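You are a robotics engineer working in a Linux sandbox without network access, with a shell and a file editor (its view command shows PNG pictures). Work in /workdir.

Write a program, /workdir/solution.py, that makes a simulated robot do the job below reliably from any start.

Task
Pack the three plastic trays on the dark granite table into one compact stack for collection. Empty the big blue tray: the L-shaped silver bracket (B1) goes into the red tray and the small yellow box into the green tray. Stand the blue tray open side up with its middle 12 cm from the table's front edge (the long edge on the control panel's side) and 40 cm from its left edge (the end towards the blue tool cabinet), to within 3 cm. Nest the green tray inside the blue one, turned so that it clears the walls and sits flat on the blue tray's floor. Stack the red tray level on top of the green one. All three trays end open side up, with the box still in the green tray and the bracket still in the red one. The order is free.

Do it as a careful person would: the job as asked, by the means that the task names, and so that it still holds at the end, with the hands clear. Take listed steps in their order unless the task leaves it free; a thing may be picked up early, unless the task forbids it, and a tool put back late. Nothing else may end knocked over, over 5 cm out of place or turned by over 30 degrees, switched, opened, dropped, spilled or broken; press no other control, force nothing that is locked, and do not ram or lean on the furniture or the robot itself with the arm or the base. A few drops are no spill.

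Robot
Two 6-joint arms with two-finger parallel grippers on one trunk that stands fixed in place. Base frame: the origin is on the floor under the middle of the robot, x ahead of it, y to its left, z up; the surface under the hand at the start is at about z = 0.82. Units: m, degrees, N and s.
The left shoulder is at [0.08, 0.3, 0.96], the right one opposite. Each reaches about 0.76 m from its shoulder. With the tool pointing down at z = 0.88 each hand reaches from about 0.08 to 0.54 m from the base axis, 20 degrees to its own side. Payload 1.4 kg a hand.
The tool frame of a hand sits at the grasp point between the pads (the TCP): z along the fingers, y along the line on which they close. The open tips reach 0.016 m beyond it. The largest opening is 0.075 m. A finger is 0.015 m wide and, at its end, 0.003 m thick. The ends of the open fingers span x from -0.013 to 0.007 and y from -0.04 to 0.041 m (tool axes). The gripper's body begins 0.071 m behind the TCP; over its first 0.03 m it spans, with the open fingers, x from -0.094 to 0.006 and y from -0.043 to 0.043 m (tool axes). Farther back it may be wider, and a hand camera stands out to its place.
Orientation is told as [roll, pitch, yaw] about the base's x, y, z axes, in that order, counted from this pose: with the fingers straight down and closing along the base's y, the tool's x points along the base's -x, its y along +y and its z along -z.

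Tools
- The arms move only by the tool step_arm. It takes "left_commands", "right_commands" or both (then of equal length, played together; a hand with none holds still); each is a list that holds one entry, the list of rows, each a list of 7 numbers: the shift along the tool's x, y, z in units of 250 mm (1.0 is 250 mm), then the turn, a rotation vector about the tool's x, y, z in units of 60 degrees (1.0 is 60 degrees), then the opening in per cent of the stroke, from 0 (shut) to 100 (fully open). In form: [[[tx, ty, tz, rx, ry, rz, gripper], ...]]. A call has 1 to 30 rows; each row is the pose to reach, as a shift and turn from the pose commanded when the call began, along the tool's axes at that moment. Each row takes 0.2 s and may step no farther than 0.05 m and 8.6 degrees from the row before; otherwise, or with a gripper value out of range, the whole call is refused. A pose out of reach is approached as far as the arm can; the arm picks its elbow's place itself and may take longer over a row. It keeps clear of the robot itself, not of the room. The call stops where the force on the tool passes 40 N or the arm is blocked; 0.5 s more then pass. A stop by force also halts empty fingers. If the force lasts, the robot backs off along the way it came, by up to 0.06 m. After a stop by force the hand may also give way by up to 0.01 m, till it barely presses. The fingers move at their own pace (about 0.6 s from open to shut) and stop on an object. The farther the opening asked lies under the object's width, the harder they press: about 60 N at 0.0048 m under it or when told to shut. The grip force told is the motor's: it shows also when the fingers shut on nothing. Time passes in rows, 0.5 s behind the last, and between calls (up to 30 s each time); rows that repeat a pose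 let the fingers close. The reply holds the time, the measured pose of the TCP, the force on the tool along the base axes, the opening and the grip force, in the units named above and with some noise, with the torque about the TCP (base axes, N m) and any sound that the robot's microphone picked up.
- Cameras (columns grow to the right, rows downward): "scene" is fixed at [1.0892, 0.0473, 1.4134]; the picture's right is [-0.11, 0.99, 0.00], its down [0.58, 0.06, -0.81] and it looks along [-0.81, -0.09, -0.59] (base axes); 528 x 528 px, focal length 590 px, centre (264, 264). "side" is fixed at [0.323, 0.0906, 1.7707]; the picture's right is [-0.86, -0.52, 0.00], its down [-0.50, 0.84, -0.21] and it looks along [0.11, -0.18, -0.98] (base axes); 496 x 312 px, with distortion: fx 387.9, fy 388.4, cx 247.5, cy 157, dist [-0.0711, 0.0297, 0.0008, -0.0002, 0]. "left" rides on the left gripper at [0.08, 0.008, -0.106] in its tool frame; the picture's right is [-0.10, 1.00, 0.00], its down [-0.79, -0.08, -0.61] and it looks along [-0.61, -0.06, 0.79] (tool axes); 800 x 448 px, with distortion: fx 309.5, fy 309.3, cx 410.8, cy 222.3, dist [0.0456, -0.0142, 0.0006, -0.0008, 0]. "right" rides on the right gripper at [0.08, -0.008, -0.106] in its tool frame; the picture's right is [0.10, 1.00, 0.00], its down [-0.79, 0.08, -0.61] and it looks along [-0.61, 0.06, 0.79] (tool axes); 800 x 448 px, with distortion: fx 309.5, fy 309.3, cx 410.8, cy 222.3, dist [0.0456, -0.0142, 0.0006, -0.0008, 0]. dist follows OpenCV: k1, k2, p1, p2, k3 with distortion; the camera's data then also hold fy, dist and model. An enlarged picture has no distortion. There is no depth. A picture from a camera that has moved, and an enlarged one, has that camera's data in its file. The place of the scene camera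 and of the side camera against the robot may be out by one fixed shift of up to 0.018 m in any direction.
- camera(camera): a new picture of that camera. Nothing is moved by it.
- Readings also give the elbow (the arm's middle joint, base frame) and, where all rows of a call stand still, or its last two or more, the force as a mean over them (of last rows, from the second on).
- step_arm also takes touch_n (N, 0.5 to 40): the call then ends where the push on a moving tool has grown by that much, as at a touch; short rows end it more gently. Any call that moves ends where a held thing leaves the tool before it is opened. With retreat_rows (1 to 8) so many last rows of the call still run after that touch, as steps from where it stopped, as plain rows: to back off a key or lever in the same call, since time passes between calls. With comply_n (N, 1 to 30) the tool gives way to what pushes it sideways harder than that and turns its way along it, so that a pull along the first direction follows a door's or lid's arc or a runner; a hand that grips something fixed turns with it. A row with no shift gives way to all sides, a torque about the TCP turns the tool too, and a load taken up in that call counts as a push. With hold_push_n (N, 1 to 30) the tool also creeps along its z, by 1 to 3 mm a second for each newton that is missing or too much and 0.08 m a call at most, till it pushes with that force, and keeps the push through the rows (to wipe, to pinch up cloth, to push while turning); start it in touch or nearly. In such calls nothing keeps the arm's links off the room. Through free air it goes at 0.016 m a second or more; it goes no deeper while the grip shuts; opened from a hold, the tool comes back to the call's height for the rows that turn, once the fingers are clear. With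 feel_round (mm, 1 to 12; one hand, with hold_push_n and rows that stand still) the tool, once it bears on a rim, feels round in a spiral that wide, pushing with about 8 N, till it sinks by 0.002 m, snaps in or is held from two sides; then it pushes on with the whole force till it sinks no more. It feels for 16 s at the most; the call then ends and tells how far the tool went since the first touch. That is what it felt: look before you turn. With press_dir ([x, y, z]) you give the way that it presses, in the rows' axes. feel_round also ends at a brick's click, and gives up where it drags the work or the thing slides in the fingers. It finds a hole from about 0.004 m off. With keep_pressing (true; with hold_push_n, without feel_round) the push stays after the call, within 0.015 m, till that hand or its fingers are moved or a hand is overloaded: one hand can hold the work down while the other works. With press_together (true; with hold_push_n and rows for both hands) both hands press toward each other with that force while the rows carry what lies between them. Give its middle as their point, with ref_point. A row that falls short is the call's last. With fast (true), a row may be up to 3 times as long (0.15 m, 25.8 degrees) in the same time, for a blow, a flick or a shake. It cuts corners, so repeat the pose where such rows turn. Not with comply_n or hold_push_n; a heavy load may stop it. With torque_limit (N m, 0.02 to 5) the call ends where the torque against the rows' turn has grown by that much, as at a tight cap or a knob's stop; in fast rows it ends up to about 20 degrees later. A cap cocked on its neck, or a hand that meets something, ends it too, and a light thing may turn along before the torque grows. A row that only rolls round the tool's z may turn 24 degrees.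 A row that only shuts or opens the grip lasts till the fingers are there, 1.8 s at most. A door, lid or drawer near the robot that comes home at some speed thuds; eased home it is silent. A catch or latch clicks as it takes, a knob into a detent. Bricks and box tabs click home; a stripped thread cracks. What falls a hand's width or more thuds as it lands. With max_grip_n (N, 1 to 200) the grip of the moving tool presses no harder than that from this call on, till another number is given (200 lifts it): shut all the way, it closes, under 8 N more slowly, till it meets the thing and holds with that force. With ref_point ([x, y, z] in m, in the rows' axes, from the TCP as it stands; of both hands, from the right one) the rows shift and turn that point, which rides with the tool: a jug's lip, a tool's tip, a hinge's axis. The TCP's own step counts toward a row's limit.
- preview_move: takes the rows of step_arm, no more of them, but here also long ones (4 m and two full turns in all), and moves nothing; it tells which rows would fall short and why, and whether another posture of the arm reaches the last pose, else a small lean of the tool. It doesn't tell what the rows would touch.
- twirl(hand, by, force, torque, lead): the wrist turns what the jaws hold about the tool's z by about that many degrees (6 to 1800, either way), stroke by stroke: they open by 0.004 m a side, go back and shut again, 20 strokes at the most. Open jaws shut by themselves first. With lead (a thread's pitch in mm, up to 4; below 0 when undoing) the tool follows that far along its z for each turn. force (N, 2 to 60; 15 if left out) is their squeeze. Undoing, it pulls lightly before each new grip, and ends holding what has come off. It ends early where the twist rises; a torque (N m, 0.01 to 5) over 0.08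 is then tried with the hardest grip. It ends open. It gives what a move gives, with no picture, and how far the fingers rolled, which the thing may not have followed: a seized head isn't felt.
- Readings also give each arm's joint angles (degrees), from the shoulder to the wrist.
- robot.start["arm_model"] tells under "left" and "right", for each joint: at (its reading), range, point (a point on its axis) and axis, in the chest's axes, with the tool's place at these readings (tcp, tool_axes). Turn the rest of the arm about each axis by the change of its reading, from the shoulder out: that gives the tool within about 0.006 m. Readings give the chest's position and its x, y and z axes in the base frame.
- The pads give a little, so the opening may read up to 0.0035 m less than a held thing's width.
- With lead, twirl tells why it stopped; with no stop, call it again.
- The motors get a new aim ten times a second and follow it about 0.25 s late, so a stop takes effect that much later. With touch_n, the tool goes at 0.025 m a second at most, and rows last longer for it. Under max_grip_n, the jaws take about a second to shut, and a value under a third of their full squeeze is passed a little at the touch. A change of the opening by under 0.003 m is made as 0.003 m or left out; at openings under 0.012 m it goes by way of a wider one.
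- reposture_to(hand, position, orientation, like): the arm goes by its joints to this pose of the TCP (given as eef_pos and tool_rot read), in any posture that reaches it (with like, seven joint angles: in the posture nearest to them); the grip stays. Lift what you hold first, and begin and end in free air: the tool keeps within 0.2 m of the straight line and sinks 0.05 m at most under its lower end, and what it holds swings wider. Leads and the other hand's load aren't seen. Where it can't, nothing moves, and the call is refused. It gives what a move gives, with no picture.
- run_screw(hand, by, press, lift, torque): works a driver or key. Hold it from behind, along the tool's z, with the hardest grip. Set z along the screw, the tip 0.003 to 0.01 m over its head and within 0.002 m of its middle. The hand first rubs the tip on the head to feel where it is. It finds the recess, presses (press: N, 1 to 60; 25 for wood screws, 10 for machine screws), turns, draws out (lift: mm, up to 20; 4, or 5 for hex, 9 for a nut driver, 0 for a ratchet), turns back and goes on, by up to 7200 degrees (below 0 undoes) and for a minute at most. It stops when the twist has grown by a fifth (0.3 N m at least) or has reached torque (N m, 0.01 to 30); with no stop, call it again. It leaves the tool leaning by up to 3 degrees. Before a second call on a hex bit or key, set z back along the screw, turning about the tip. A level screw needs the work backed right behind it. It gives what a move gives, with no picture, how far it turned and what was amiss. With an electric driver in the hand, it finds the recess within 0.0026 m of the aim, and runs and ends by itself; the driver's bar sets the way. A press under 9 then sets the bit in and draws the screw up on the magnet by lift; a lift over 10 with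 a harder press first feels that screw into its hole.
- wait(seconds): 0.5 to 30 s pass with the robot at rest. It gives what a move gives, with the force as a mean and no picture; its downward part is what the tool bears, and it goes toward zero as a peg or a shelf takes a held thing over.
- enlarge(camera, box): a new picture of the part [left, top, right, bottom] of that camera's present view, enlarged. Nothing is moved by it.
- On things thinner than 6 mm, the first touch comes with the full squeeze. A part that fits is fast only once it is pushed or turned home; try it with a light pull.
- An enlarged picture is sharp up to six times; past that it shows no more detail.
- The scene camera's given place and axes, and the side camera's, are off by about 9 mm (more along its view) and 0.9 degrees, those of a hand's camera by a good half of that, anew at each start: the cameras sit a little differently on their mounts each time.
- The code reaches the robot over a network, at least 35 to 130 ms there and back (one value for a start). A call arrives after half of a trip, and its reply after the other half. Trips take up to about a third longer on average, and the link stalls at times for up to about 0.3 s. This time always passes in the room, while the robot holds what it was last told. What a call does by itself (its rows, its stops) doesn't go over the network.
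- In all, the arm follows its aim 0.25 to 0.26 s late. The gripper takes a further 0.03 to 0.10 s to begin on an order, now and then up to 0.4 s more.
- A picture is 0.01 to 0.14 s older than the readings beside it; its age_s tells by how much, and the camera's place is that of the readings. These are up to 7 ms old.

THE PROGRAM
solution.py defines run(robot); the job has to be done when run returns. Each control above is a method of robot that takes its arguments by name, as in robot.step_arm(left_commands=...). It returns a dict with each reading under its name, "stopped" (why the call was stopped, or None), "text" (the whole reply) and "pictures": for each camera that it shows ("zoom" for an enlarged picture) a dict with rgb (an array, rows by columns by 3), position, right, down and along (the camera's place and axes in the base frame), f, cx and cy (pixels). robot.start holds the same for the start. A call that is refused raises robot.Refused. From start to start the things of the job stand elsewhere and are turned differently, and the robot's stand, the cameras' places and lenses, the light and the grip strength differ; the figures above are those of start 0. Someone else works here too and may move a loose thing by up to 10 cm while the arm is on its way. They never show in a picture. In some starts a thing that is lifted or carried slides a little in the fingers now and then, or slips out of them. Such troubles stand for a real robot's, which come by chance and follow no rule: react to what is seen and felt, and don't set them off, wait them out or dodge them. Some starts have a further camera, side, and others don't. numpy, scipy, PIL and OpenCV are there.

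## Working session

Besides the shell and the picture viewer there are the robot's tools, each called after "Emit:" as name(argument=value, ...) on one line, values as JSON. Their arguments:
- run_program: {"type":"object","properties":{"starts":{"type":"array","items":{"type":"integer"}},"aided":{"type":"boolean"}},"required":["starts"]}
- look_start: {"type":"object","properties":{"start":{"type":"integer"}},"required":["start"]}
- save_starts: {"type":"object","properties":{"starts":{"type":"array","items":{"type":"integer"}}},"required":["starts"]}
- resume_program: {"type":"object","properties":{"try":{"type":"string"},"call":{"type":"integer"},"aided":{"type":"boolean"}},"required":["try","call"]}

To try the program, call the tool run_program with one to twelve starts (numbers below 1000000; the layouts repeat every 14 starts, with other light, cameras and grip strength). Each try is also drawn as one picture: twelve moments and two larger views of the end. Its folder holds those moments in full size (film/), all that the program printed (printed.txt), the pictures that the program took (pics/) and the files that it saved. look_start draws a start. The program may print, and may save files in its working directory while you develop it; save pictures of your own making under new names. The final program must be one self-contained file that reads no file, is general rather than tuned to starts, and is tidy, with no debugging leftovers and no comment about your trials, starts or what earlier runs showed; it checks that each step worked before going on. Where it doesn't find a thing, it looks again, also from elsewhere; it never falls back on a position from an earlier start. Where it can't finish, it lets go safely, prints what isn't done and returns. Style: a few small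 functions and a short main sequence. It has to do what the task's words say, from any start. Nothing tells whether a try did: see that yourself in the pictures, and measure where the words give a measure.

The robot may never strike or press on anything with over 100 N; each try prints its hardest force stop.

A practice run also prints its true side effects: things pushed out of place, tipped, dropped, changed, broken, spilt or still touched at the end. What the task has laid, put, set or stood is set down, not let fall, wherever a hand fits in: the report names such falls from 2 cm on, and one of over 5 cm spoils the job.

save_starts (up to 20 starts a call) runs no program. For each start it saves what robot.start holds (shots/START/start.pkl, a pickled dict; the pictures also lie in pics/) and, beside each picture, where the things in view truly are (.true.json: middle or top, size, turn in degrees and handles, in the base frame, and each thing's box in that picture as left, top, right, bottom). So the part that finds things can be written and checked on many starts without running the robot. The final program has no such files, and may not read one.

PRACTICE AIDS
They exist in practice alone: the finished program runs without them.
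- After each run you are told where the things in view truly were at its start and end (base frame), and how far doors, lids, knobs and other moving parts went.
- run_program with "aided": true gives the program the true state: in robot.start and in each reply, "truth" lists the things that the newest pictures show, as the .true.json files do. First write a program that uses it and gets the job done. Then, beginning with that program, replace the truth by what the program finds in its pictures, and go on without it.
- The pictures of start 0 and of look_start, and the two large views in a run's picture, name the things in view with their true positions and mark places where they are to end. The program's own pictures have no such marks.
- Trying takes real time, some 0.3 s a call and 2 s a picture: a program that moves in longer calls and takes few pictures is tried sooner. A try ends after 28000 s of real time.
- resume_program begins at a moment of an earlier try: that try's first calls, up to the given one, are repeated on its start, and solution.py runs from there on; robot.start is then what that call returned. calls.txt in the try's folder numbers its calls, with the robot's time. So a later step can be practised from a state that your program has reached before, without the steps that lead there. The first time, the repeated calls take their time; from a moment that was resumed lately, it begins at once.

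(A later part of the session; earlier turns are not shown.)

```bash
cd /workdir; ls -la . src runs; cat src/a_geometry.py
```

```text
.:
total 9024
drwxr-xr-x  7 agent agent    4096 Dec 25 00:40 .
drwxr-xr-x 22 root  root     4096 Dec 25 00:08 ..
-rw-r--r--  1 agent agent    1112 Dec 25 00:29 col.py
-rw-r--r--  1 agent agent   38474 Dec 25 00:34 err.pkl
-rw-r--r--  1 agent agent    2480 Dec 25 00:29 fing.pkl
-rw-r--r--  1 agent agent     960 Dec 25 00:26 fing.py
-rw-r--r--  1 agent agent    1969 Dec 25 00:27 fing2.py
-rw-r--r--  1 agent agent    4176 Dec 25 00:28 fing3.py
-rw-r--r--  1 agent agent    1794 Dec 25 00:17 kin.py
-rw-r--r--  1 agent agent  983710 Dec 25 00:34 m.png
-rw-r--r--  1 agent agent 3180723 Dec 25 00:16 m_hand.png
-rw-r--r--  1 agent agent 4952063 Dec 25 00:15 m_scene.png
drwxr-xr-x  2 agent agent    4096 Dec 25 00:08 pics
drwxr-xr-x  6 agent agent    4096 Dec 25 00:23 runs
drwxr-xr-x 22 agent agent    4096 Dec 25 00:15 shots
-rw-r--r--  1 agent agent    2838 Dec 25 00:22 solution.py
drwxr-xr-x  2 agent agent    4096 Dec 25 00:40 src
drwxr-xr-x  3 agent agent    4096 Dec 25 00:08 start0
-rw-r--r--  1 agent agent    2657 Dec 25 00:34 t1.py
-rw-r--r--  1 agent agent    2763 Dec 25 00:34 t2.py
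-rw-r--r--  1 agent agent    1630 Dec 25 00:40 t3.py
-rw-r--r--  1 agent agent     283 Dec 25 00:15 truth.py

runs:
total 24
drwxr-xr-x 6 agent agent 4096 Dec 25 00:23 .
drwxr-xr-x 7 agent agent 4096 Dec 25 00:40 ..
drwxr-xr-x 4 agent agent 4096 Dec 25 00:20 002_start0
drwxr-xr-x 4 agent agent 4096 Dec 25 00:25 003_start0
drwxr-xr-x 4 agent agent 4096 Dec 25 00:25 003_start10
drwxr-xr-x 4 agent agent 4096 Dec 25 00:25 003_start6

src:
total 52
drwxr-xr-x 2 agent agent  4096 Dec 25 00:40 .
drwxr-xr-x 7 agent agent  4096 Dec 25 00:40 ..
-rw-r--r-- 1 agent agent  2986 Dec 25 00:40 a_geometry.py
-rw-r--r-- 1 agent agent 18000 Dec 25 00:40 b_vision.py
-rw-r--r-- 1 agent agent  7515 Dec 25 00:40 c_hand.py
-rw-r--r-- 1 agent agent 10058 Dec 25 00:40 d_world.py
"""Packs the three trays into one stack: blue at its place, green nested in it, red on top.

Lengths are in metres and angles in radians. A pose is a 4 x 4 matrix in the base frame.
The pose of a thing is that of the middle of its underside, with x along its long side.
"""
import itertools

import cv2
import numpy as np
from scipy.spatial.transform import Rotation

DEG = np.pi / 180
FROM_FRONT, FROM_LEFT = 0.12, 0.40       # the blue tray's place on the table
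TABLE_Z = 0.82
WALL, FLOOR = 0.003, 0.004               # thickness of a tray's walls and floor
STROKE = 0.075
TOOL_DOWN = np.diag([-1.0, 1.0, -1.0])

# One finger in the tool frame, with y counted outward from its pad.
FINGER_INNER = np.array([[5, 0, 16], [-6.4, 0, 13], [-15.4, 0, 3], [-25.3, 0, -12], [-35.5, 0, -28]]) / 1000
FINGER_OUTER = np.array([[6, 2.5, 16], [6.7, 4.1, 6], [5, 7.4, -5], [7, 12.1, -25], [6.4, 21.5, -45]]) / 1000
FINGER_ROOT = np.array([[7, 27, -66], [-60, 0, -66], [-60, 27, -66]]) / 1000
PALM = np.array([[7, -75, -62], [7, 75, -62], [7, 75, -100], [7, -75, -100]]) / 1000

# The bracket's top face about its centre of mass, and its holes (x, y, radius).
BRACKET_CONTOUR = np.array([[-23, -17], [37, -17], [37, 1], [-1, 1], [-1, 29], [-23, 29]]) / 1000
BRACKET_HOLES = np.array([[-12, -8, 5], [27, -9, 3], [-12, 18, 3]]) / 1000

# How many pixels each round of a fit searches to either side of an outline.
WIDE_FIT = (50, 40, 25, 15, 8, 5, 3, 3)
CLOSE_FIT = (8, 8, 5, 3, 3)


class Unfinished(Exception):
    """The job cannot be carried on."""


# ---------------------------------------------------------------- poses

def turn(vector):
    return cv2.Rodrigues(np.asarray(vector, float))[0]


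def pose_at(position, rotation=np.eye(3)):
    pose = np.eye(4)
    pose[:3, :3], pose[:3, 3] = rotation, position
    return pose


def level_pose(position, yaw=0.0):
    return pose_at(position, turn([0, 0, yaw]))


def raised(pose, height):
    return pose_at([0, 0, height]) @ pose


def transform(pose, points):
    return points @ pose[:3, :3].T + pose[:3, 3]


def local(pose, points):
    return (points - pose[:3, 3]) @ pose[:3, :3]


def nudged(pose, step):
    """The pose shifted by step[:3] and turned about its own origin by step[3:]."""
    return pose_at(pose[:3, 3] + step[:3], turn(step[3:]) @ pose[:3, :3])


def difference(pose, origin):
    """The step that nudges origin onto pose."""
    rotation = Rotation.from_matrix(pose[:3, :3] @ origin[:3, :3].T)
    return np.r_[pose[:3, 3] - origin[:3, 3], rotation.as_rotvec()]


def yaw_of(pose):
    return np.arctan2(pose[1, 0], pose[0, 0])


def tilt_of(pose):
    return np.arccos(np.clip(pose[2, 2], -1, 1))


def apart(a, b):
    """Level distance between two poses."""
    return np.linalg.norm(a[:2, 3] - b[:2, 3])


def doubt(across, height, tilt, yaw):
    """Standard deviations of a pose, from millimetres and degrees."""
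    return np.r_[np.array([across, across, height]) / 1000, np.array([tilt, tilt, yaw]) * DEG]
```

```bash
cd /workdir; cat src/b_vision.py
```

```text
# ---------------------------------------------------------------- things

class Thing:
    """Something to be moved. holds lists (x, y, tool yaw, width, cost) of the ways to pinch it."""

    def __init__(self, name, colour, size, contour, holds, is_tray=False):
        self.name, self.colour, self.size, self.is_tray = name, colour, np.array(size), is_tray
        self.contour, self.holds = contour, holds
        ring = along(contour, 0.02, True)
        self.skin = np.vstack([at_height(ring - 0.0007 * np.sign(ring), 0), at_height(ring, size[2])])
        self.solid = at_height(along(contour, 0.003, True) if is_tray else filling(contour), size[2])
        self.pose = None       # None until it is found
        self.base = None       # the tray that it is in or on
        self.flat = False      # known to rest level on its base or on the table

    @property
    def top(self):
        return transform(self.pose, self.skin)[:, 2].max()

    def rides_on(self, other):
        return self.base is not None and (self.base is other or self.base.rides_on(other))

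    def hides(self, eye, points):
        """Which of the points a wall or the floor of this tray hides from the eye."""
        eye = local(self.pose, eye)
        rays = local(self.pose, points) - eye + 1e-9
        half = self.size[:2] / 2
        low, high = (np.r_[-half, 0] - eye) / rays, (np.r_[half, self.size[2]] - eye) / rays
        enters, leaves = np.minimum(low, high), np.maximum(low, high).min(1)
        first = enters.max(1)
        from_above = (enters.argmax(1) == 2) & (rays[:, 2] < 0)
        return (first < leaves) & (first > 0) & (np.where(from_above, leaves, first) < 0.99)


def make_tray(colour, length, width, height):
    x, y = (length - WALL) / 2, (width - WALL) / 2
    holds = []
    for side, share in itertools.product((1, -1), (0, 0.3, -0.3, 0.55, -0.55)):
        cost = 10 * share ** 2
        holds += [(side * x, share * y, 90 * DEG, WALL, cost), (share * x, side * y, 0, WALL, cost)]
    return Thing(colour + " tray", colour, (length, width, height), rounded(length, width, 0.008), holds, True)


def make_box():
    holds = [(0, 0, 0, 0.022, 0), (0.015, 0, 0, 0.022, 2), (-0.015, 0, 0, 0.022, 2), (0, 0, 90 * DEG, 0.06, 5)]
    return Thing("yellow box", "yellow", (0.06, 0.022, 0.015), rounded(0.059, 0.021, 0.003), holds)


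def make_bracket():
    holds = [(-0.012, 0.017, 90 * DEG, 0.022, 0), (0.017, -0.008, 0, 0.018, 0),
             (-0.012, 0.006, 0, 0.046, 2), (0.007, -0.008, 90 * DEG, 0.06, 5)]
    return Thing("bracket", None, (0.06, 0.046, 0.015), BRACKET_CONTOUR, holds)


def rounded(length, width, radius):
    angles = (np.arange(4)[:, None] * 90 + np.linspace(0, 90, 4)) * DEG
    middles = (np.array([length, width]) / 2 - radius) * np.array([[1, 1], [-1, 1], [-1, -1], [1, -1]])
    return (middles[:, None] + radius * np.stack([np.cos(angles), np.sin(angles)], -1)).reshape(-1, 2)


def filling(contour):
    """Points on the contour and within it."""
    polygon = contour.astype(np.float32)
    inner = [point for point in grid(0.04, 0.004).reshape(-1, 2) if cv2.pointPolygonTest(polygon, point, False) > 0]
    return np.vstack([along(contour, 0.003, True), inner])


def along(corners, spacing, closed=False):
    """Points on the line through the corners, at most spacing apart."""
    ends = np.roll(corners, -1, 0) if closed else corners[1:]
    return np.vstack([np.linspace(a, b, int(np.linalg.norm(b - a) / spacing) + 1, endpoint=False)
                      for a, b in zip(corners, ends)])


def grid(half, spacing):
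    ticks = np.arange(-round(half / spacing), round(half / spacing) + 1) * spacing
    return np.stack(np.meshgrid(ticks, ticks), -1)


def at_height(points, z):
    return np.concatenate([points, np.full(points.shape[:-1] + (1,), z)], -1)


def overlap(thing, pose, other, margin):
    """Whether the thing, seen from above at this pose, comes within margin of the other."""
    a = transform(pose, thing.skin + margin * np.sign(thing.skin) * [1, 1, 0])
    hulls = [cv2.convexHull(np.float32(1000 * points[:, :2])) for points in (a, transform(other.pose, other.skin))]
    return cv2.intersectConvexConvex(*hulls)[0] > 0


# ---------------------------------------------------------------- pictures

class View:
    """An undistorted picture. The camera sits at mount on a carrier whose pose may be refined."""

    def __init__(self, picture, pose, mount=np.eye(4), pose_doubt=None):
        self.pose, self.mount, self.doubt = pose, mount, pose_doubt
        self.focal = np.array([picture["f"], picture.get("fy", picture["f"])])
        self.centre = np.array([picture["cx"], picture["cy"]])
        image = np.asarray(picture["rgb"], np.float32)
        self.open = np.ones(image.shape[:2], np.float32)
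        if "dist" in picture:
            lens = np.vstack([np.c_[np.diag(self.focal), self.centre], [0, 0, 1]])
            image, self.open = (cv2.undistort(part, lens, np.asarray(picture["dist"], float))
                                for part in (image, self.open))
        self.open = cv2.erode(self.open, np.ones((3, 3)), borderValue=0)
        self.image = white_balanced(cv2.GaussianBlur(image, (0, 0), 0.8))
        r, g, b = cv2.split(self.image)
        light = self.image.max(2) + 40
        # Each map passes 1 where a pixel has that colour.
        self.colours = {"red": (r - np.maximum(g, b)) / light / 0.25,
                        "green": (g - np.maximum(r, b)) / light / 0.14,
                        "blue": np.minimum(b - r, 3 * (b - g)) / light / 0.25,
                        "yellow": (np.minimum(r, g) - b) / light / 0.18}

    @property
    def camera(self):
        return self.pose @ self.mount

    def pixels(self, points):
        inside = local(self.camera, points)
        return inside[..., :2] / np.maximum(inside[..., 2:], 1e-3) * self.focal + self.centre

    def on_plane(self, pixels, z):
        """Where the pixels' rays meet the level plane at height z; far away if they never do."""
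        rays = np.c_[(pixels - self.centre) / self.focal, np.ones(len(pixels))] @ self.camera[:3, :3].T
        eye = self.camera[:3, 3]
        return eye + rays * ((z - eye[2]) / np.minimum(rays[:, 2:], -1e-3))

    def cover(self, points):
        """Marks the convex hull of the points as blocking the view."""
        hull = cv2.convexHull(self.pixels(points).round().astype(np.int32))
        cv2.fillConvexPoly(self.open, hull, 0)
        cv2.polylines(self.open, [hull], True, 0, 7)

    def shows(self, points, trays):
        visible = sample(self.open, self.pixels(points)) > 0.99
        for tray in trays:
            visible &= ~tray.hides(self.camera[:3, 3], points)
        return visible


def white_balanced(image):
    some = image[::4, ::4].reshape(-1, 3)
    light = some.max(1)
    grey = some[(np.ptp(some, axis=1) < 0.25 * light) & (light > 50) & (light < 235)]
    return image / np.median(grey / grey.mean(1, keepdims=True), 0) if len(grey) else image


def sample(image, pixels):
    """The image's values at the pixels; zero outside it."""
    flat = np.clip(pixels, -9, 9999).astype(np.float32).reshape(-1, 2)
    rows = np.resize(flat, (len(flat) // 256 + 1, 256, 2))
    values = cv2.remap(image, rows, None, cv2.INTER_LINEAR).reshape((-1,) + image.shape[2:])
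    return values[:len(flat)].reshape(pixels.shape[:-1] + image.shape[2:])


def camera_pose(picture):
    return pose_at(picture["position"], np.c_[picture["right"], picture["down"], picture["along"]])


# ---------------------------------------------------------------- fitting outlines

def outline(view, thing, trays):
    """The visible points of the thing's silhouette, and its outward normals in the picture."""
    skin = transform(thing.pose, thing.skin)
    skin = skin[local(view.camera, skin)[:, 2] > 0.02]
    if len(skin) < 8:
        return np.zeros((0, 3)), np.zeros((0, 2))
    hull = cv2.convexHull(view.pixels(skin).astype(np.float32), returnPoints=False).ravel()
    points = along(skin[hull], thing.size[0] / 40, True)
    step = view.pixels(np.roll(points, -1, 0)) - view.pixels(points)
    normals = step[:, ::-1] * [1, -1] / (np.linalg.norm(step, axis=1, keepdims=True) + 1e-9)
    points = (points + np.roll(points, -1, 0)) / 2
    keep = view.shows(points, [tray for tray in trays if tray is not thing])
    return points[keep], normals[keep]


def edge_gaps(view, thing, points, normals, reach):
    """How many pixels out along each normal the thing's colour ends; NaN where it doesn't."""
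    if not len(points):
        return np.zeros(0)
    offsets = np.arange(-reach - 3, reach + 4)
    pixels = view.pixels(points)[:, None] + offsets[:, None] * normals[:, None]
    colour, free = sample(view.colours[thing.colour], pixels), sample(view.open, pixels) > 0.99
    ends = (colour[:, 3:-4] > 1) & (colour[:, 4:-3] <= 1) & free[:, 1:-6] & free[:, 6:-1]
    window = ends.shape[1] + 2 - ends[:, ::-1].argmax(1)[:, None] + np.arange(-2, 3)
    fall = np.take_along_axis(np.maximum(-np.diff(colour), 0), window, 1) ** 2 + 1e-9
    return np.where(ends.any(1), (fall * (offsets[window] + 0.5)).sum(1) / fall.sum(1), np.nan)


def agreement(view, thing, trays):
    """The share of the thing's visible outline that the picture bears out, and the count of such points."""
    gaps = edge_gaps(view, thing, *outline(view, thing, trays), 3)
    count = np.sum(np.abs(gaps) < 1.5)
    return count / max(len(gaps), 1), count


def outline_equations(view, thing, trays, reach):
    """Weighted gaps in pixels, and how a step of the thing or of the camera's carrier closes them."""
    points, normals = outline(view, thing, trays)
    gaps = edge_gaps(view, thing, points, normals, reach)
    points, normals, gaps = (part[np.isfinite(gaps)] for part in (points, normals, gaps))
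    inside = local(view.camera, points)
    slope = normals * view.focal / inside[:, 2:]
    slope = np.c_[slope, -(slope * inside[:, :2]).sum(1) / inside[:, 2]] @ view.camera[:3, :3].T
    scale = max(reach / 3, 1)
    weight = (1 / (1 + (gaps / scale) ** 2) / np.sqrt(scale))[:, None]
    by_thing, by_view = (np.c_[slope, np.cross(points - body.pose[:3, 3], slope)] for body in (thing, view))
    return weight[:, 0] * gaps, weight * by_thing, -weight * by_view


def fit(sightings, priors, trays, reaches):
    """Moves the things and views in priors, {body: (pose, doubt)}, till the outlines match the pictures."""
    slot = {body: slice(6 * i, 6 * i + 6) for i, body in enumerate(priors)}
    for reach in reaches:
        rows = [np.diag(np.concatenate([1 / spread for _, spread in priors.values()]))]
        gaps = [difference(pose, body.pose) / spread for body, (pose, spread) in priors.items()]
        for view, thing in sightings:
            gap, by_thing, by_view = outline_equations(view, thing, trays, reach)
            rows.append(np.zeros((len(gap), 6 * len(priors))))
            gaps.append(gap)
            for body, block in ((thing, by_thing), (view, by_view)):
                if body in slot:
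                    rows[-1][:, slot[body]] = block
        step = np.linalg.lstsq(np.vstack(rows), np.concatenate(gaps), rcond=None)[0]
        for body in priors:
            body.pose = nudged(body.pose, step[slot[body]])


def follow(view, thing, trays, start, spread):
    """Fits one thing from the pose start on. Returns a score, zero if the picture doesn't bear the fit out."""
    thing.pose = start
    fit([(view, thing)], {thing: (start, spread)}, trays, WIDE_FIT)
    share, count = agreement(view, thing, trays)
    return count * share ** 3 if share > 0.55 and count > 25 else 0


def patches(view, thing, near, radius):
    """Places on the plane of the pose near, within radius of it, where the thing's colour shows."""
    mask = np.uint8((view.colours[thing.colour] > 1) & (view.open > 0.99))
    _, _, stats, middles = cv2.connectedComponentsWithStats(mask)
    areas, places = stats[1:, cv2.CC_STAT_AREA], view.on_plane(middles[1:], near[2, 3] + thing.size[2] / 2)
    close = (np.linalg.norm(places[:, :2] - near[:2, 3], axis=1) < radius) & (areas > 40)
    return at_height(places[close][np.argsort(-areas[close])[:3], :2], near[2, 3])


def find_outline(view, thing, trays, near, radius, spread):
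    """Moves the thing to where the picture shows it, trying near first. Says whether it was found."""
    known = thing.pose
    tried = [(1.1 * follow(view, thing, trays, near, spread), thing.pose)]
    if not tried[0][0] or agreement(view, thing, trays)[0] < 0.8:
        for place, yaw in itertools.product(patches(view, thing, near, radius), np.arange(0, 180, 30) * DEG):
            score = follow(view, thing, trays, level_pose(place, yaw_of(near) + yaw), spread)
            tried.append((score, thing.pose))
    score, pose = max(tried, key=lambda entry: entry[0])
    thing.pose = pose if score else known
    return score > 0


# ---------------------------------------------------------------- the bracket, the fingers, the table

def bracket_pattern(yaw):
    """The bracket's top face in millimetre pixels, bright with dark holes, and a mask round it."""
    def pixels(points):
        return np.int32(np.round((points @ turn([0, 0, yaw])[:2, :2].T * 1000 + 46) * 16))
    face = cv2.fillPoly(np.zeros((93, 93), np.uint8), [pixels(BRACKET_CONTOUR)], 255, cv2.LINE_AA, 4)
    mask = cv2.dilate(np.uint8(face > 127), cv2.getStructuringElement(cv2.MORPH_ELLIPSE, (11, 11)))
    for x, y, radius in BRACKET_HOLES:
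        cv2.circle(face, pixels(np.array([x, y])), int(radius * 16000), 0, -1, cv2.LINE_AA, 4)
    return cv2.GaussianBlur(np.float32(face), (0, 0), 1.2), np.float32(mask)


def match_bracket(view, trays, near, radius, yaws):
    """The best correlation of the bracket's top face with the picture round the pose near, and its pose."""
    points = transform(near, at_height(grid(radius + 0.046, 0.001), 0.015))
    seen = np.float32(view.shows(points.reshape(-1, 3), trays).reshape(points.shape[:2])
                      if radius < 0.02 else sample(view.open, view.pixels(points)) > 0.99)
    white = seen * sample(view.image.min(2), view.pixels(points)) / 255
    best = 0, near
    for yaw in yaws:
        face, mask = bracket_pattern(yaw)
        face = face * mask / 255

        def total(image, kernel):
            return cv2.matchTemplate(image, kernel, cv2.TM_CCORR)
        count = total(seen, mask) + 1
        mean_white, mean_face = total(white, mask) / count, total(seen, face) / count
        spread_white = np.maximum(total(white ** 2, mask) / count - mean_white ** 2, 0.002)
        spread_face = np.maximum(total(seen, face ** 2) / count - mean_face ** 2, 0.05)
        score = (total(white, face) / count - mean_white * mean_face) / np.sqrt(spread_white * spread_face)
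        _, peak, _, place = cv2.minMaxLoc(score * np.minimum(count / mask.sum() / 0.75, 1))
        if peak > best[0]:
            best = peak, near @ level_pose(np.r_[np.array(place) / 1000 - radius, 0], yaw)
    return best


def find_bracket(view, bracket, trays, near, radius):
    """Moves the bracket to where the picture shows it, trying near first. Says whether it was found."""
    fine = np.arange(-10, 11, 2) * DEG
    score, pose = match_bracket(view, trays, near, 0.012, fine)
    if score < 0.75:
        _, rough = match_bracket(view, trays, near, radius, np.arange(0, 360, 12) * DEG)
        score, pose = max((score, pose), match_bracket(view, trays, rough, 0.012, fine), key=lambda entry: entry[0])
    if score > 0.68:
        bracket.pose = pose
    return score > 0.68


def both_fingers(points, gap):
    return [(points + [0, gap / 2, 0]) * [1, side, 1] for side in (1, -1)]


def true_mount(views, gap):
    """A hand camera's mount, shifted till the fingers' outline lies on the edges in its pictures."""
    view = views[0]
    line = along(np.vstack([FINGER_INNER[::-1], FINGER_OUTER]), 0.003)
    fingers = [local(view.mount, finger) for finger in both_fingers(line, gap)]
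    steps = np.vstack([np.gradient(finger[:, :2] / finger[:, 2:], axis=0) for finger in fingers])
    normals = steps[:, ::-1] * [1, -1] / np.linalg.norm(steps, axis=1, keepdims=True)
    shift = np.zeros(3)
    for spacing, blur in ((0.0013, 1.3), (0.0002, 0.5)):
        shifts = shift + spacing * np.array(list(itertools.product(range(-10, 11), repeat=3))) * [1, 1, 2]
        points = np.vstack(fingers) - shifts[:, None]
        pixels = points[..., :2] / points[..., 2:] * view.focal + view.centre
        score = 0
        for each in views:
            image = cv2.GaussianBlur(np.log(each.image.mean(2) + 20), (0, 0), blur)
            slope = sample(np.dstack(np.gradient(image)[::-1]), pixels)
            score += np.tanh(np.abs((slope * normals).sum(-1)) / 0.08).mean(1)
        shift = shifts[np.argmax(score)]
    return view.mount @ pose_at(shift)


def table_edge(view, trays, start, span, turns):
    """The first long straight edge met on the table's plane along the x axis of the pose start.

    Returns a pose on it, with x pointing off the table, or None. span is the stretch of y looked at.
    """
    image = np.log(view.image.mean(2) + 20)
    outward, sideways = np.arange(0, 0.45, 0.001), np.arange(*span, 0.003)
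    plane = at_height(np.stack(np.meshgrid(outward, sideways), -1), 0)
    scores = []
    for yaw in turns:
        points = transform(start @ level_pose([0, 0, 0], yaw), plane)
        seen = view.shows(points.reshape(-1, 3), trays).reshape(points.shape[:2])
        seen = cv2.erode(np.uint8(seen), np.ones((3, 11)))
        slope = np.gradient(cv2.blur(sample(image, view.pixels(points)), (1, 7)), axis=1)
        scores.append((seen * np.tanh(np.abs(slope) / 0.03) ** 2).sum(0) / np.maximum(seen.sum(0), 60))
    best = np.max(scores, 0)
    if best.max() < 0.45:
        return None
    first = np.argmax(best > max(0.45, 0.7 * best.max()))
    first += np.argmax(best[first:first + 8])
    return start @ level_pose([0, 0, 0], turns[np.argmax(scores, 0)[first]]) @ pose_at([outward[first], 0, 0])
```

```bash
cd /workdir; cat src/c_hand.py src/d_world.py
```

```text
# ---------------------------------------------------------------- the hands

def heading(tool):
    """The tool's yaw: zero with the fingers closing along the base's y."""
    return np.arctan2(-tool[0, 1], tool[1, 1])


def tool_pose(position, yaw, pitch):
    """Fingers down, turned by yaw and leaning forward by pitch."""
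    return pose_at(position, turn([0, 0, yaw]) @ turn([0, -pitch, 0]) @ TOOL_DOWN)


def between(start, end, share, pivot):
    """A tool pose on the way: the pivot (tool frame) goes straight and the wrist never turns the long way."""
    yaws = heading(start), heading(end)
    leans = [turn([0, 0, -yaw]) @ pose[:3, :3] for yaw, pose in zip(yaws, (start, end))]
    lean = turn(share * Rotation.from_matrix(leans[1] @ leans[0].T).as_rotvec()) @ leans[0]
    rotation = turn([0, 0, yaws[0] + share * (yaws[1] - yaws[0])]) @ lean
    middle = (1 - share) * transform(start, pivot) + share * transform(end, pivot)
    return pose_at(middle - rotation @ pivot, rotation)


class Arm:
    """The kinematics of one arm, from the robot's own model."""

    def __init__(self, model, chest):
        turning = np.any(model["axis"], axis=1)
        self.rest = np.radians(model["at"])[turning]
        self.limits = (np.radians(model["range"])[turning] + [4 * DEG, -4 * DEG]).T
        self.axes, self.points = np.array(model["axis"])[turning], np.array(model["point"])[turning] + chest
        self.tool = pose_at(np.add(model["tcp"], chest), np.transpose(model["tool_axes"]))

    def forward(self, joints):
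        """The tool's pose and its Jacobian."""
        link, axes, points = np.eye(4), [], []
        for axis, point, angle in zip(self.axes, self.points, joints - self.rest):
            axes.append(link[:3, :3] @ axis)
            points.append(transform(link, point))
            rotation = turn(axis * angle)
            link = link @ pose_at(point - rotation @ point, rotation)
        tool = link @ self.tool
        return tool, np.c_[np.cross(axes, tool[:3, 3] - points), axes].T

    def reaches(self, pose, spare):
        """Whether the tool gets to the pose, and spare farther out from the shoulder."""
        outward = (pose[:3, 3] - self.points[0]) * [1, 1, 0]
        pose = pose_at(spare * outward / np.linalg.norm(outward)) @ pose
        if np.cos(heading(pose) - np.arctan2(outward[1], outward[0])) < np.cos(125 * DEG):
            return False
        joints, weights, last = self.rest, np.array([1, 1, 1, 0.2, 0.2, 0.2]), np.inf
        for _ in range(30):
            tool, jacobian = self.forward(joints)
            gap, jacobian = weights * difference(pose, tool), weights[:, None] * jacobian
            size = np.linalg.norm(gap)
            if size < 0.001 or size > 0.97 * last:
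                break
            step = jacobian.T @ np.linalg.solve(jacobian @ jacobian.T + 2e-4 * np.eye(6), gap)
            joints, last = np.clip(joints + step / max(1, 2 * np.abs(step).max()), *self.limits), size
        return size < 0.001


class Hand:
    """One hand. Its true pose is its reading nudged by error, which each of its pictures renews."""

    def __init__(self, robot, side):
        self.robot, self.side, self.sign = robot, side, 1 if side == "left" else -1
        self.arm = Arm(robot.start["arm_model"][side], robot.start["chest position"])
        self.error, self.doubt = np.zeros(6), doubt(5, 5, 4, 4)
        self.opening, self.held, self.in_hand = STROKE, None, None
        self.read(robot.start)
        self.mount = self.told_mount = np.linalg.inv(self.reading) @ camera_pose(robot.start["pictures"][side])
        self.home = tool_pose([0.36, self.sign * 0.37, 1.03], -self.sign * 35 * DEG, 15 * DEG)

    def read(self, reply):
        rotation = Rotation.from_euler("xyz", reply[self.side + "_tool_rot"], degrees=True).as_matrix()
        self.reading = pose_at(reply[self.side + "_eef_pos"], rotation @ TOOL_DOWN)
        self.gap = reply[self.side + "_finger_gap"]

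    @property
    def pose(self):
        return nudged(self.reading, self.error)

    def reaches(self, pose, spare=0.0):
        return self.arm.reaches(nudged(pose, -self.error), spare)

    def play(self, steps, **options):
        """Runs rows of (shift, turn) in the tool's axes. Says whether they ran to their end."""
        percent = float(np.clip(100 * self.opening / STROKE, 0, 100))
        rows = [[*map(float, np.r_[step[:3] / 0.25, step[3:] / (60 * DEG)]), percent] for step in steps]
        reply = self.robot.step_arm(**{self.side + "_commands": [rows]}, **options)
        self.read(reply)
        return not reply["stopped"]

    def move(self, target, stride=0.025):
        """Eases to the target at about stride a row. Says whether it went unhindered."""
        start = self.pose
        pivot = self.in_hand[:3, 3] if self.held else np.zeros(3)
        way = [between(start, target, share, pivot) for share in np.linspace(0, 1, 9)]
        lengths = np.array([difference(b, a) for a, b in zip(way, way[1:])]).reshape(8, 2, 3)
        count = int(8 * (np.linalg.norm(lengths, axis=2) / [stride, min(5, 250 * stride) * DEG]).max()) + 1
        if count > 28:
            return self.move(way[4], stride) and self.move(target, stride)
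        shares = np.linspace(0, 1, count + 1)[1:]
        shares = np.r_[shares ** 2 * (3 - 2 * shares), 1]
        poses = [np.linalg.inv(start) @ between(start, target, share, pivot) for share in shares]
        steps = [difference(pose, np.eye(4)) for pose in poses]
        # A shift is the same in the true and in the read base frame, but the tool's axes are not.
        to_read = self.reading[:3, :3].T @ start[:3, :3]
        return self.play([np.r_[to_read @ step[:3], to_read @ step[3:]] for step in steps])

    def settle(self, target, within, stride=0.012):
        """Moves to the target and makes up for what the soft joints leave over."""
        for _ in range(3):
            if not self.move(target, stride):
                return False
            if np.linalg.norm(difference(target, self.pose)[:3]) < within:
                break
        return True

    def grip(self, opening, force=200):
        self.opening = opening
        self.play([np.zeros(6)] * 2, max_grip_n=force)

    def view(self, picture=None):
        """The hand camera's picture, with the parts that the gripper hides marked."""
        picture = picture or self.robot.camera(camera=self.side)["pictures"][self.side]
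        self.reading = camera_pose(picture) @ np.linalg.inv(self.told_mount)
        view = View(picture, self.pose, self.mount, self.doubt)
        tips, roots = np.vstack([FINGER_INNER[:4], FINGER_OUTER[:3]]), np.vstack([FINGER_INNER[2:], FINGER_OUTER[2:]])
        for part in both_fingers(tips, self.gap) + both_fingers(np.vstack([roots, FINGER_ROOT]), self.gap) + [PALM]:
            view.cover(transform(self.pose, part))
        return view

    def parts(self, opening):
        """Points on the fingers and under the camera, in the tool frame."""
        depths = np.linspace(-0.045, 0.016, 21)
        far, thick = (np.interp(depths, line[::-1, 2], line[::-1, axis])
                      for line, axis in ((FINGER_INNER, 0), (FINGER_OUTER, 1)))
        finger = np.array([(x, y, z) for z, end, t in zip(depths, far, thick)
                           for x in np.arange(0.007, end - 0.002, -0.004) for y in (0, t)])
        camera = self.mount[:3, 3] + 0.018 * np.array(list(itertools.product((-1, 0, 1), repeat=3)))
        return np.vstack(both_fingers(finger, opening) + [camera])


# ---------------------------------------------------------------- what is where

class World:
    """The five things, the blue tray's place and the cameras that keep track of them."""

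    def __init__(self, robot):
        self.robot = robot
        self.hands = Hand(robot, "left"), Hand(robot, "right")
        self.blue = make_tray("blue", 0.19, 0.135, 0.028)
        self.green = make_tray("green", 0.125, 0.11, 0.035)
        self.red = make_tray("red", 0.125, 0.11, 0.035)
        self.box, self.bracket = make_box(), make_bracket()
        self.things = self.blue, self.green, self.red, self.box, self.bracket
        self.place = None
        self.scene_pose = camera_pose(robot.start["pictures"]["scene"])
        self.scene_doubt = doubt(20, 20, 1.5, 1.5)
        self.tray_doubt = 25

    @property
    def known(self):
        return [thing for thing in self.things if thing.pose is not None]

    @property
    def trays(self):
        return [thing for thing in self.known if thing.is_tray]

    def shift(self, thing, pose, origin=None):
        """Moves a thing, and what rides on it from where they were when it stood at origin."""
        change = pose @ np.linalg.inv(thing.pose if origin is None else origin)
        for rider in self.known:
            if rider.rides_on(thing):
                rider.pose = change @ rider.pose
        thing.pose = pose

    def support(self, thing, pose):
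        """The tray that would bear the thing at this pose (None for the table), and the height it gives."""
        options = []
        for tray in self.trays:
            over = np.all(np.abs(local(tray.pose, pose[:3, 3])[:2]) < tray.size[:2] / 2)
            if over and tray is not thing and not tray.rides_on(thing) and thing.size[0] <= tray.size[0]:
                rise = FLOOR if thing.size[0] < tray.size[0] else tray.size[2]
                if not thing.is_tray or tray.pose[2, 3] < pose[2, 3] + 0.01:
                    options.append((tray, tray.pose[2, 3] + rise))
        return min(options or [(None, TABLE_Z)], key=lambda option: abs(option[1] - pose[2, 3]))

    def seat(self, thing):
        """Notes what a thing rests on, and levels its pose if it lies flat there."""
        thing.base, z = self.support(thing, thing.pose)
        lean = 4 * DEG if thing.is_tray else 10 * DEG
        thing.flat = tilt_of(thing.pose) < lean and abs(thing.pose[2, 3] - z) < 0.006
        if thing.flat:
            thing.pose = level_pose([*thing.pose[:2, 3], z], yaw_of(thing.pose))

    def in_sight(self, view, thing):
        return thing.pose is None or len(outline(view, thing, self.trays)[0]) > 40

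    def see_trays(self, view, held):
        """Fits the trays in the picture one by one, then together with the camera. Returns those seen."""
        priors, seen = {view: (view.pose, view.doubt)}, []
        before = {tray: tray.pose for tray in self.trays}
        for tray in self.things[:3]:
            if tray is held or tray.rides_on(held) or not self.in_sight(view, tray):
                continue
            near, radius = (before[tray], 0.2) if tray in before else (level_pose([0.5, 0, TABLE_Z]), 0.55)
            lying = tray.flat or tray not in before
            spread = np.hypot(2 * view.doubt, doubt(30, 2, 1, 30) if lying else doubt(30, 15, 15, 30))
            if find_outline(view, tray, self.trays, near, radius, spread):
                seen.append(tray)
                step = np.abs(difference(tray.pose, near))
                if not lying:
                    priors[tray] = tray.pose, spread
                elif tray not in before or max(step[:2]) > 0.012 + self.tray_doubt / 400 or step[5] > 12 * DEG:
                    priors[tray] = level_pose([*tray.pose[:2, 3], near[2, 3]], yaw_of(tray.pose)), doubt(50, 1, 0.3, 20)
                else:
                    priors[tray] = near, doubt(self.tray_doubt, 1, 0.3, 1)
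        sightings = [(view, tray) for tray in seen]
        fit(sightings, priors, self.trays, CLOSE_FIT)
        for tray in seen:
            was_flat = tray.flat
            self.seat(tray)
            if tray.flat and not was_flat:
                priors[tray] = tray.pose, doubt(30, 1, 0.3, 5)
                fit(sightings, priors, self.trays, CLOSE_FIT)
        for tray in seen:
            self.seat(tray)
        for thing in self.known:
            if thing not in seen and thing is not held and thing.base in before:
                thing.pose = thing.base.pose @ np.linalg.inv(before[thing.base]) @ thing.pose
        return seen

    def see_item(self, view, item):
        """Looks for the box or the bracket where it was last, or else in the blue tray."""
        if self.blue.pose is None or not self.in_sight(view, item):
            return False
        near = raised(self.blue.pose, FLOOR) if item.pose is None else item.pose
        for _ in range(2):
            if item is self.bracket:
                found = find_bracket(view, item, self.trays, near, 0.14)
            else:
                spread = doubt(30, 1.5, 1, 30) if item.flat or item.pose is None else doubt(30, 5, 15, 30)
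                found = find_outline(view, item, self.trays, near, 0.16, spread)
            if not found:
                return False
            height = item.pose[2, 3]
            self.seat(item)
            if abs(item.pose[2, 3] - height) < 0.002:
                break
            near = item.pose
        return True

    def see(self, view, held=None):
        seen = self.see_trays(view, held)
        items = [item for item in self.things[3:] if item is not held and not item.rides_on(held)]
        return seen + [item for item in items if self.see_item(view, item)]

    def look(self, hand, view=None):
        """Takes a picture with the hand and brings the things and the hand's pose up to date."""
        view, held, seen = view or hand.view(), hand.held, []
        if held:
            self.shift(held, hand.pose @ hand.in_hand)
            expected = held.pose
            if held.is_tray and follow(view, held, self.trays, expected, doubt(5, 5, 5, 3)):
                hand.in_hand = np.linalg.inv(hand.pose) @ held.pose
                seen.append(held)
            self.shift(held, hand.pose @ hand.in_hand, expected)
        seen += self.see(view, held)
        hand.error = difference(view.pose, hand.reading)
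        if held:
            self.shift(held, hand.pose @ hand.in_hand)
        return seen

    def scene_view(self, around=None):
        """The scene camera's picture, enlarged round a pose if one is given."""
        picture = self.robot.start["pictures"]["scene"]
        if around is None:
            picture = self.robot.camera(camera="scene")["pictures"]["scene"]
        else:
            whole = View(picture, self.scene_pose)
            corners = whole.pixels(transform(around, at_height(grid(0.16, 0.16), 0))).reshape(-1, 2)
            box = np.clip([corners.min(0), corners.max(0)], 0, whole.open.shape[::-1]).astype(int)
            if np.diff(box, axis=0).min() > 30:
                picture = self.robot.enlarge(camera="scene", box=box.ravel().tolist())["pictures"]["zoom"]
            else:
                return self.scene_view()
        return View(picture, self.scene_pose, pose_doubt=self.scene_doubt)


def park(world, hand):
    """Opens nothing; lifts the hand clear of everything and takes it to its own side."""
    clear = max([thing.top for thing in world.known] + [TABLE_Z + 0.035]) + 0.04
    if hand.pose[2, 3] < clear - 0.01:
        hand.move(raised(hand.pose, clear - hand.pose[2, 3]), 0.015)
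    hand.opening = STROKE
    if np.linalg.norm(difference(hand.home, hand.pose)[:3]) > 0.03:
        hand.move(hand.home) or hand.move(hand.home)


def survey(world):
    """Finds the things and the blue tray's place, and lines the cameras up with each other."""
    views = []
    for hand in world.hands:
        first = hand.view(world.robot.start["pictures"][hand.side])
        park(world, hand)
        picture = world.robot.camera(camera=hand.side)["pictures"][hand.side]
        hand.mount = true_mount([first, hand.view(picture)], hand.gap)
        views.append(hand.view(picture))
    scene = world.scene_view()
    world.see(scene)
    for hand, view in zip(world.hands, views):
        world.look(hand, view)
        hand.doubt = doubt(4, 4, 1.5, 1.5)
    sightings = [(view, tray) for view in views + [scene] for tray in world.trays]
    priors = {tray: (tray.pose, doubt(30, 1, 0.3, 5)) for tray in world.trays}
    priors.update({view: (hand.reading, doubt(4, 4, 4, 4)) for hand, view in zip(world.hands, views)})
    priors[scene] = world.scene_pose, world.scene_doubt
    fit(sightings, priors, world.trays, WIDE_FIT + CLOSE_FIT)
    for hand, view in zip(world.hands, views):
        hand.error = difference(view.pose, hand.reading)
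    world.scene_pose, world.scene_doubt, world.tray_doubt = scene.pose, doubt(0.5, 0.5, 0.05, 0.05), 3
    scene.doubt = world.scene_doubt
    world.see(scene)
    return scene


def find_place(world, scene):
    """The blue tray's place, from the table's front edge and its left edge."""
    hand, views = world.hands[0], [scene]
    middle = level_pose([*world.blue.pose[:2, 3], TABLE_Z])
    for x, y, yaw in ((0.40, 0.24, 0), (0.42, 0.20, 15), (0.44, 0.28, -25)):
        hand.move(tool_pose([x, y, 1.02], yaw * DEG, 10 * DEG))
        views.append(hand.view())
        world.look(hand, views[-1])
        facing, turns = middle @ level_pose([0, 0, 0], np.pi), np.arange(-8, 8.1, 0.25) * DEG
        front = next((edge for edge in (table_edge(view, world.trays, facing, (-0.3, 0.3), turns) for view in views)
                      if edge is not None), None)
        if front is None:
            continue
        facing = front @ level_pose([-FROM_FRONT, -0.12, 0], -np.pi / 2)
        left = table_edge(views[-1], world.trays, facing, (-0.1, 0.3), np.arange(-2, 2.1, 0.25) * DEG)
        if left is not None:
            return facing @ pose_at([apart(left, facing) - FROM_LEFT, 0, 0])
    raise Unfinished("the table's edges were not found")
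```

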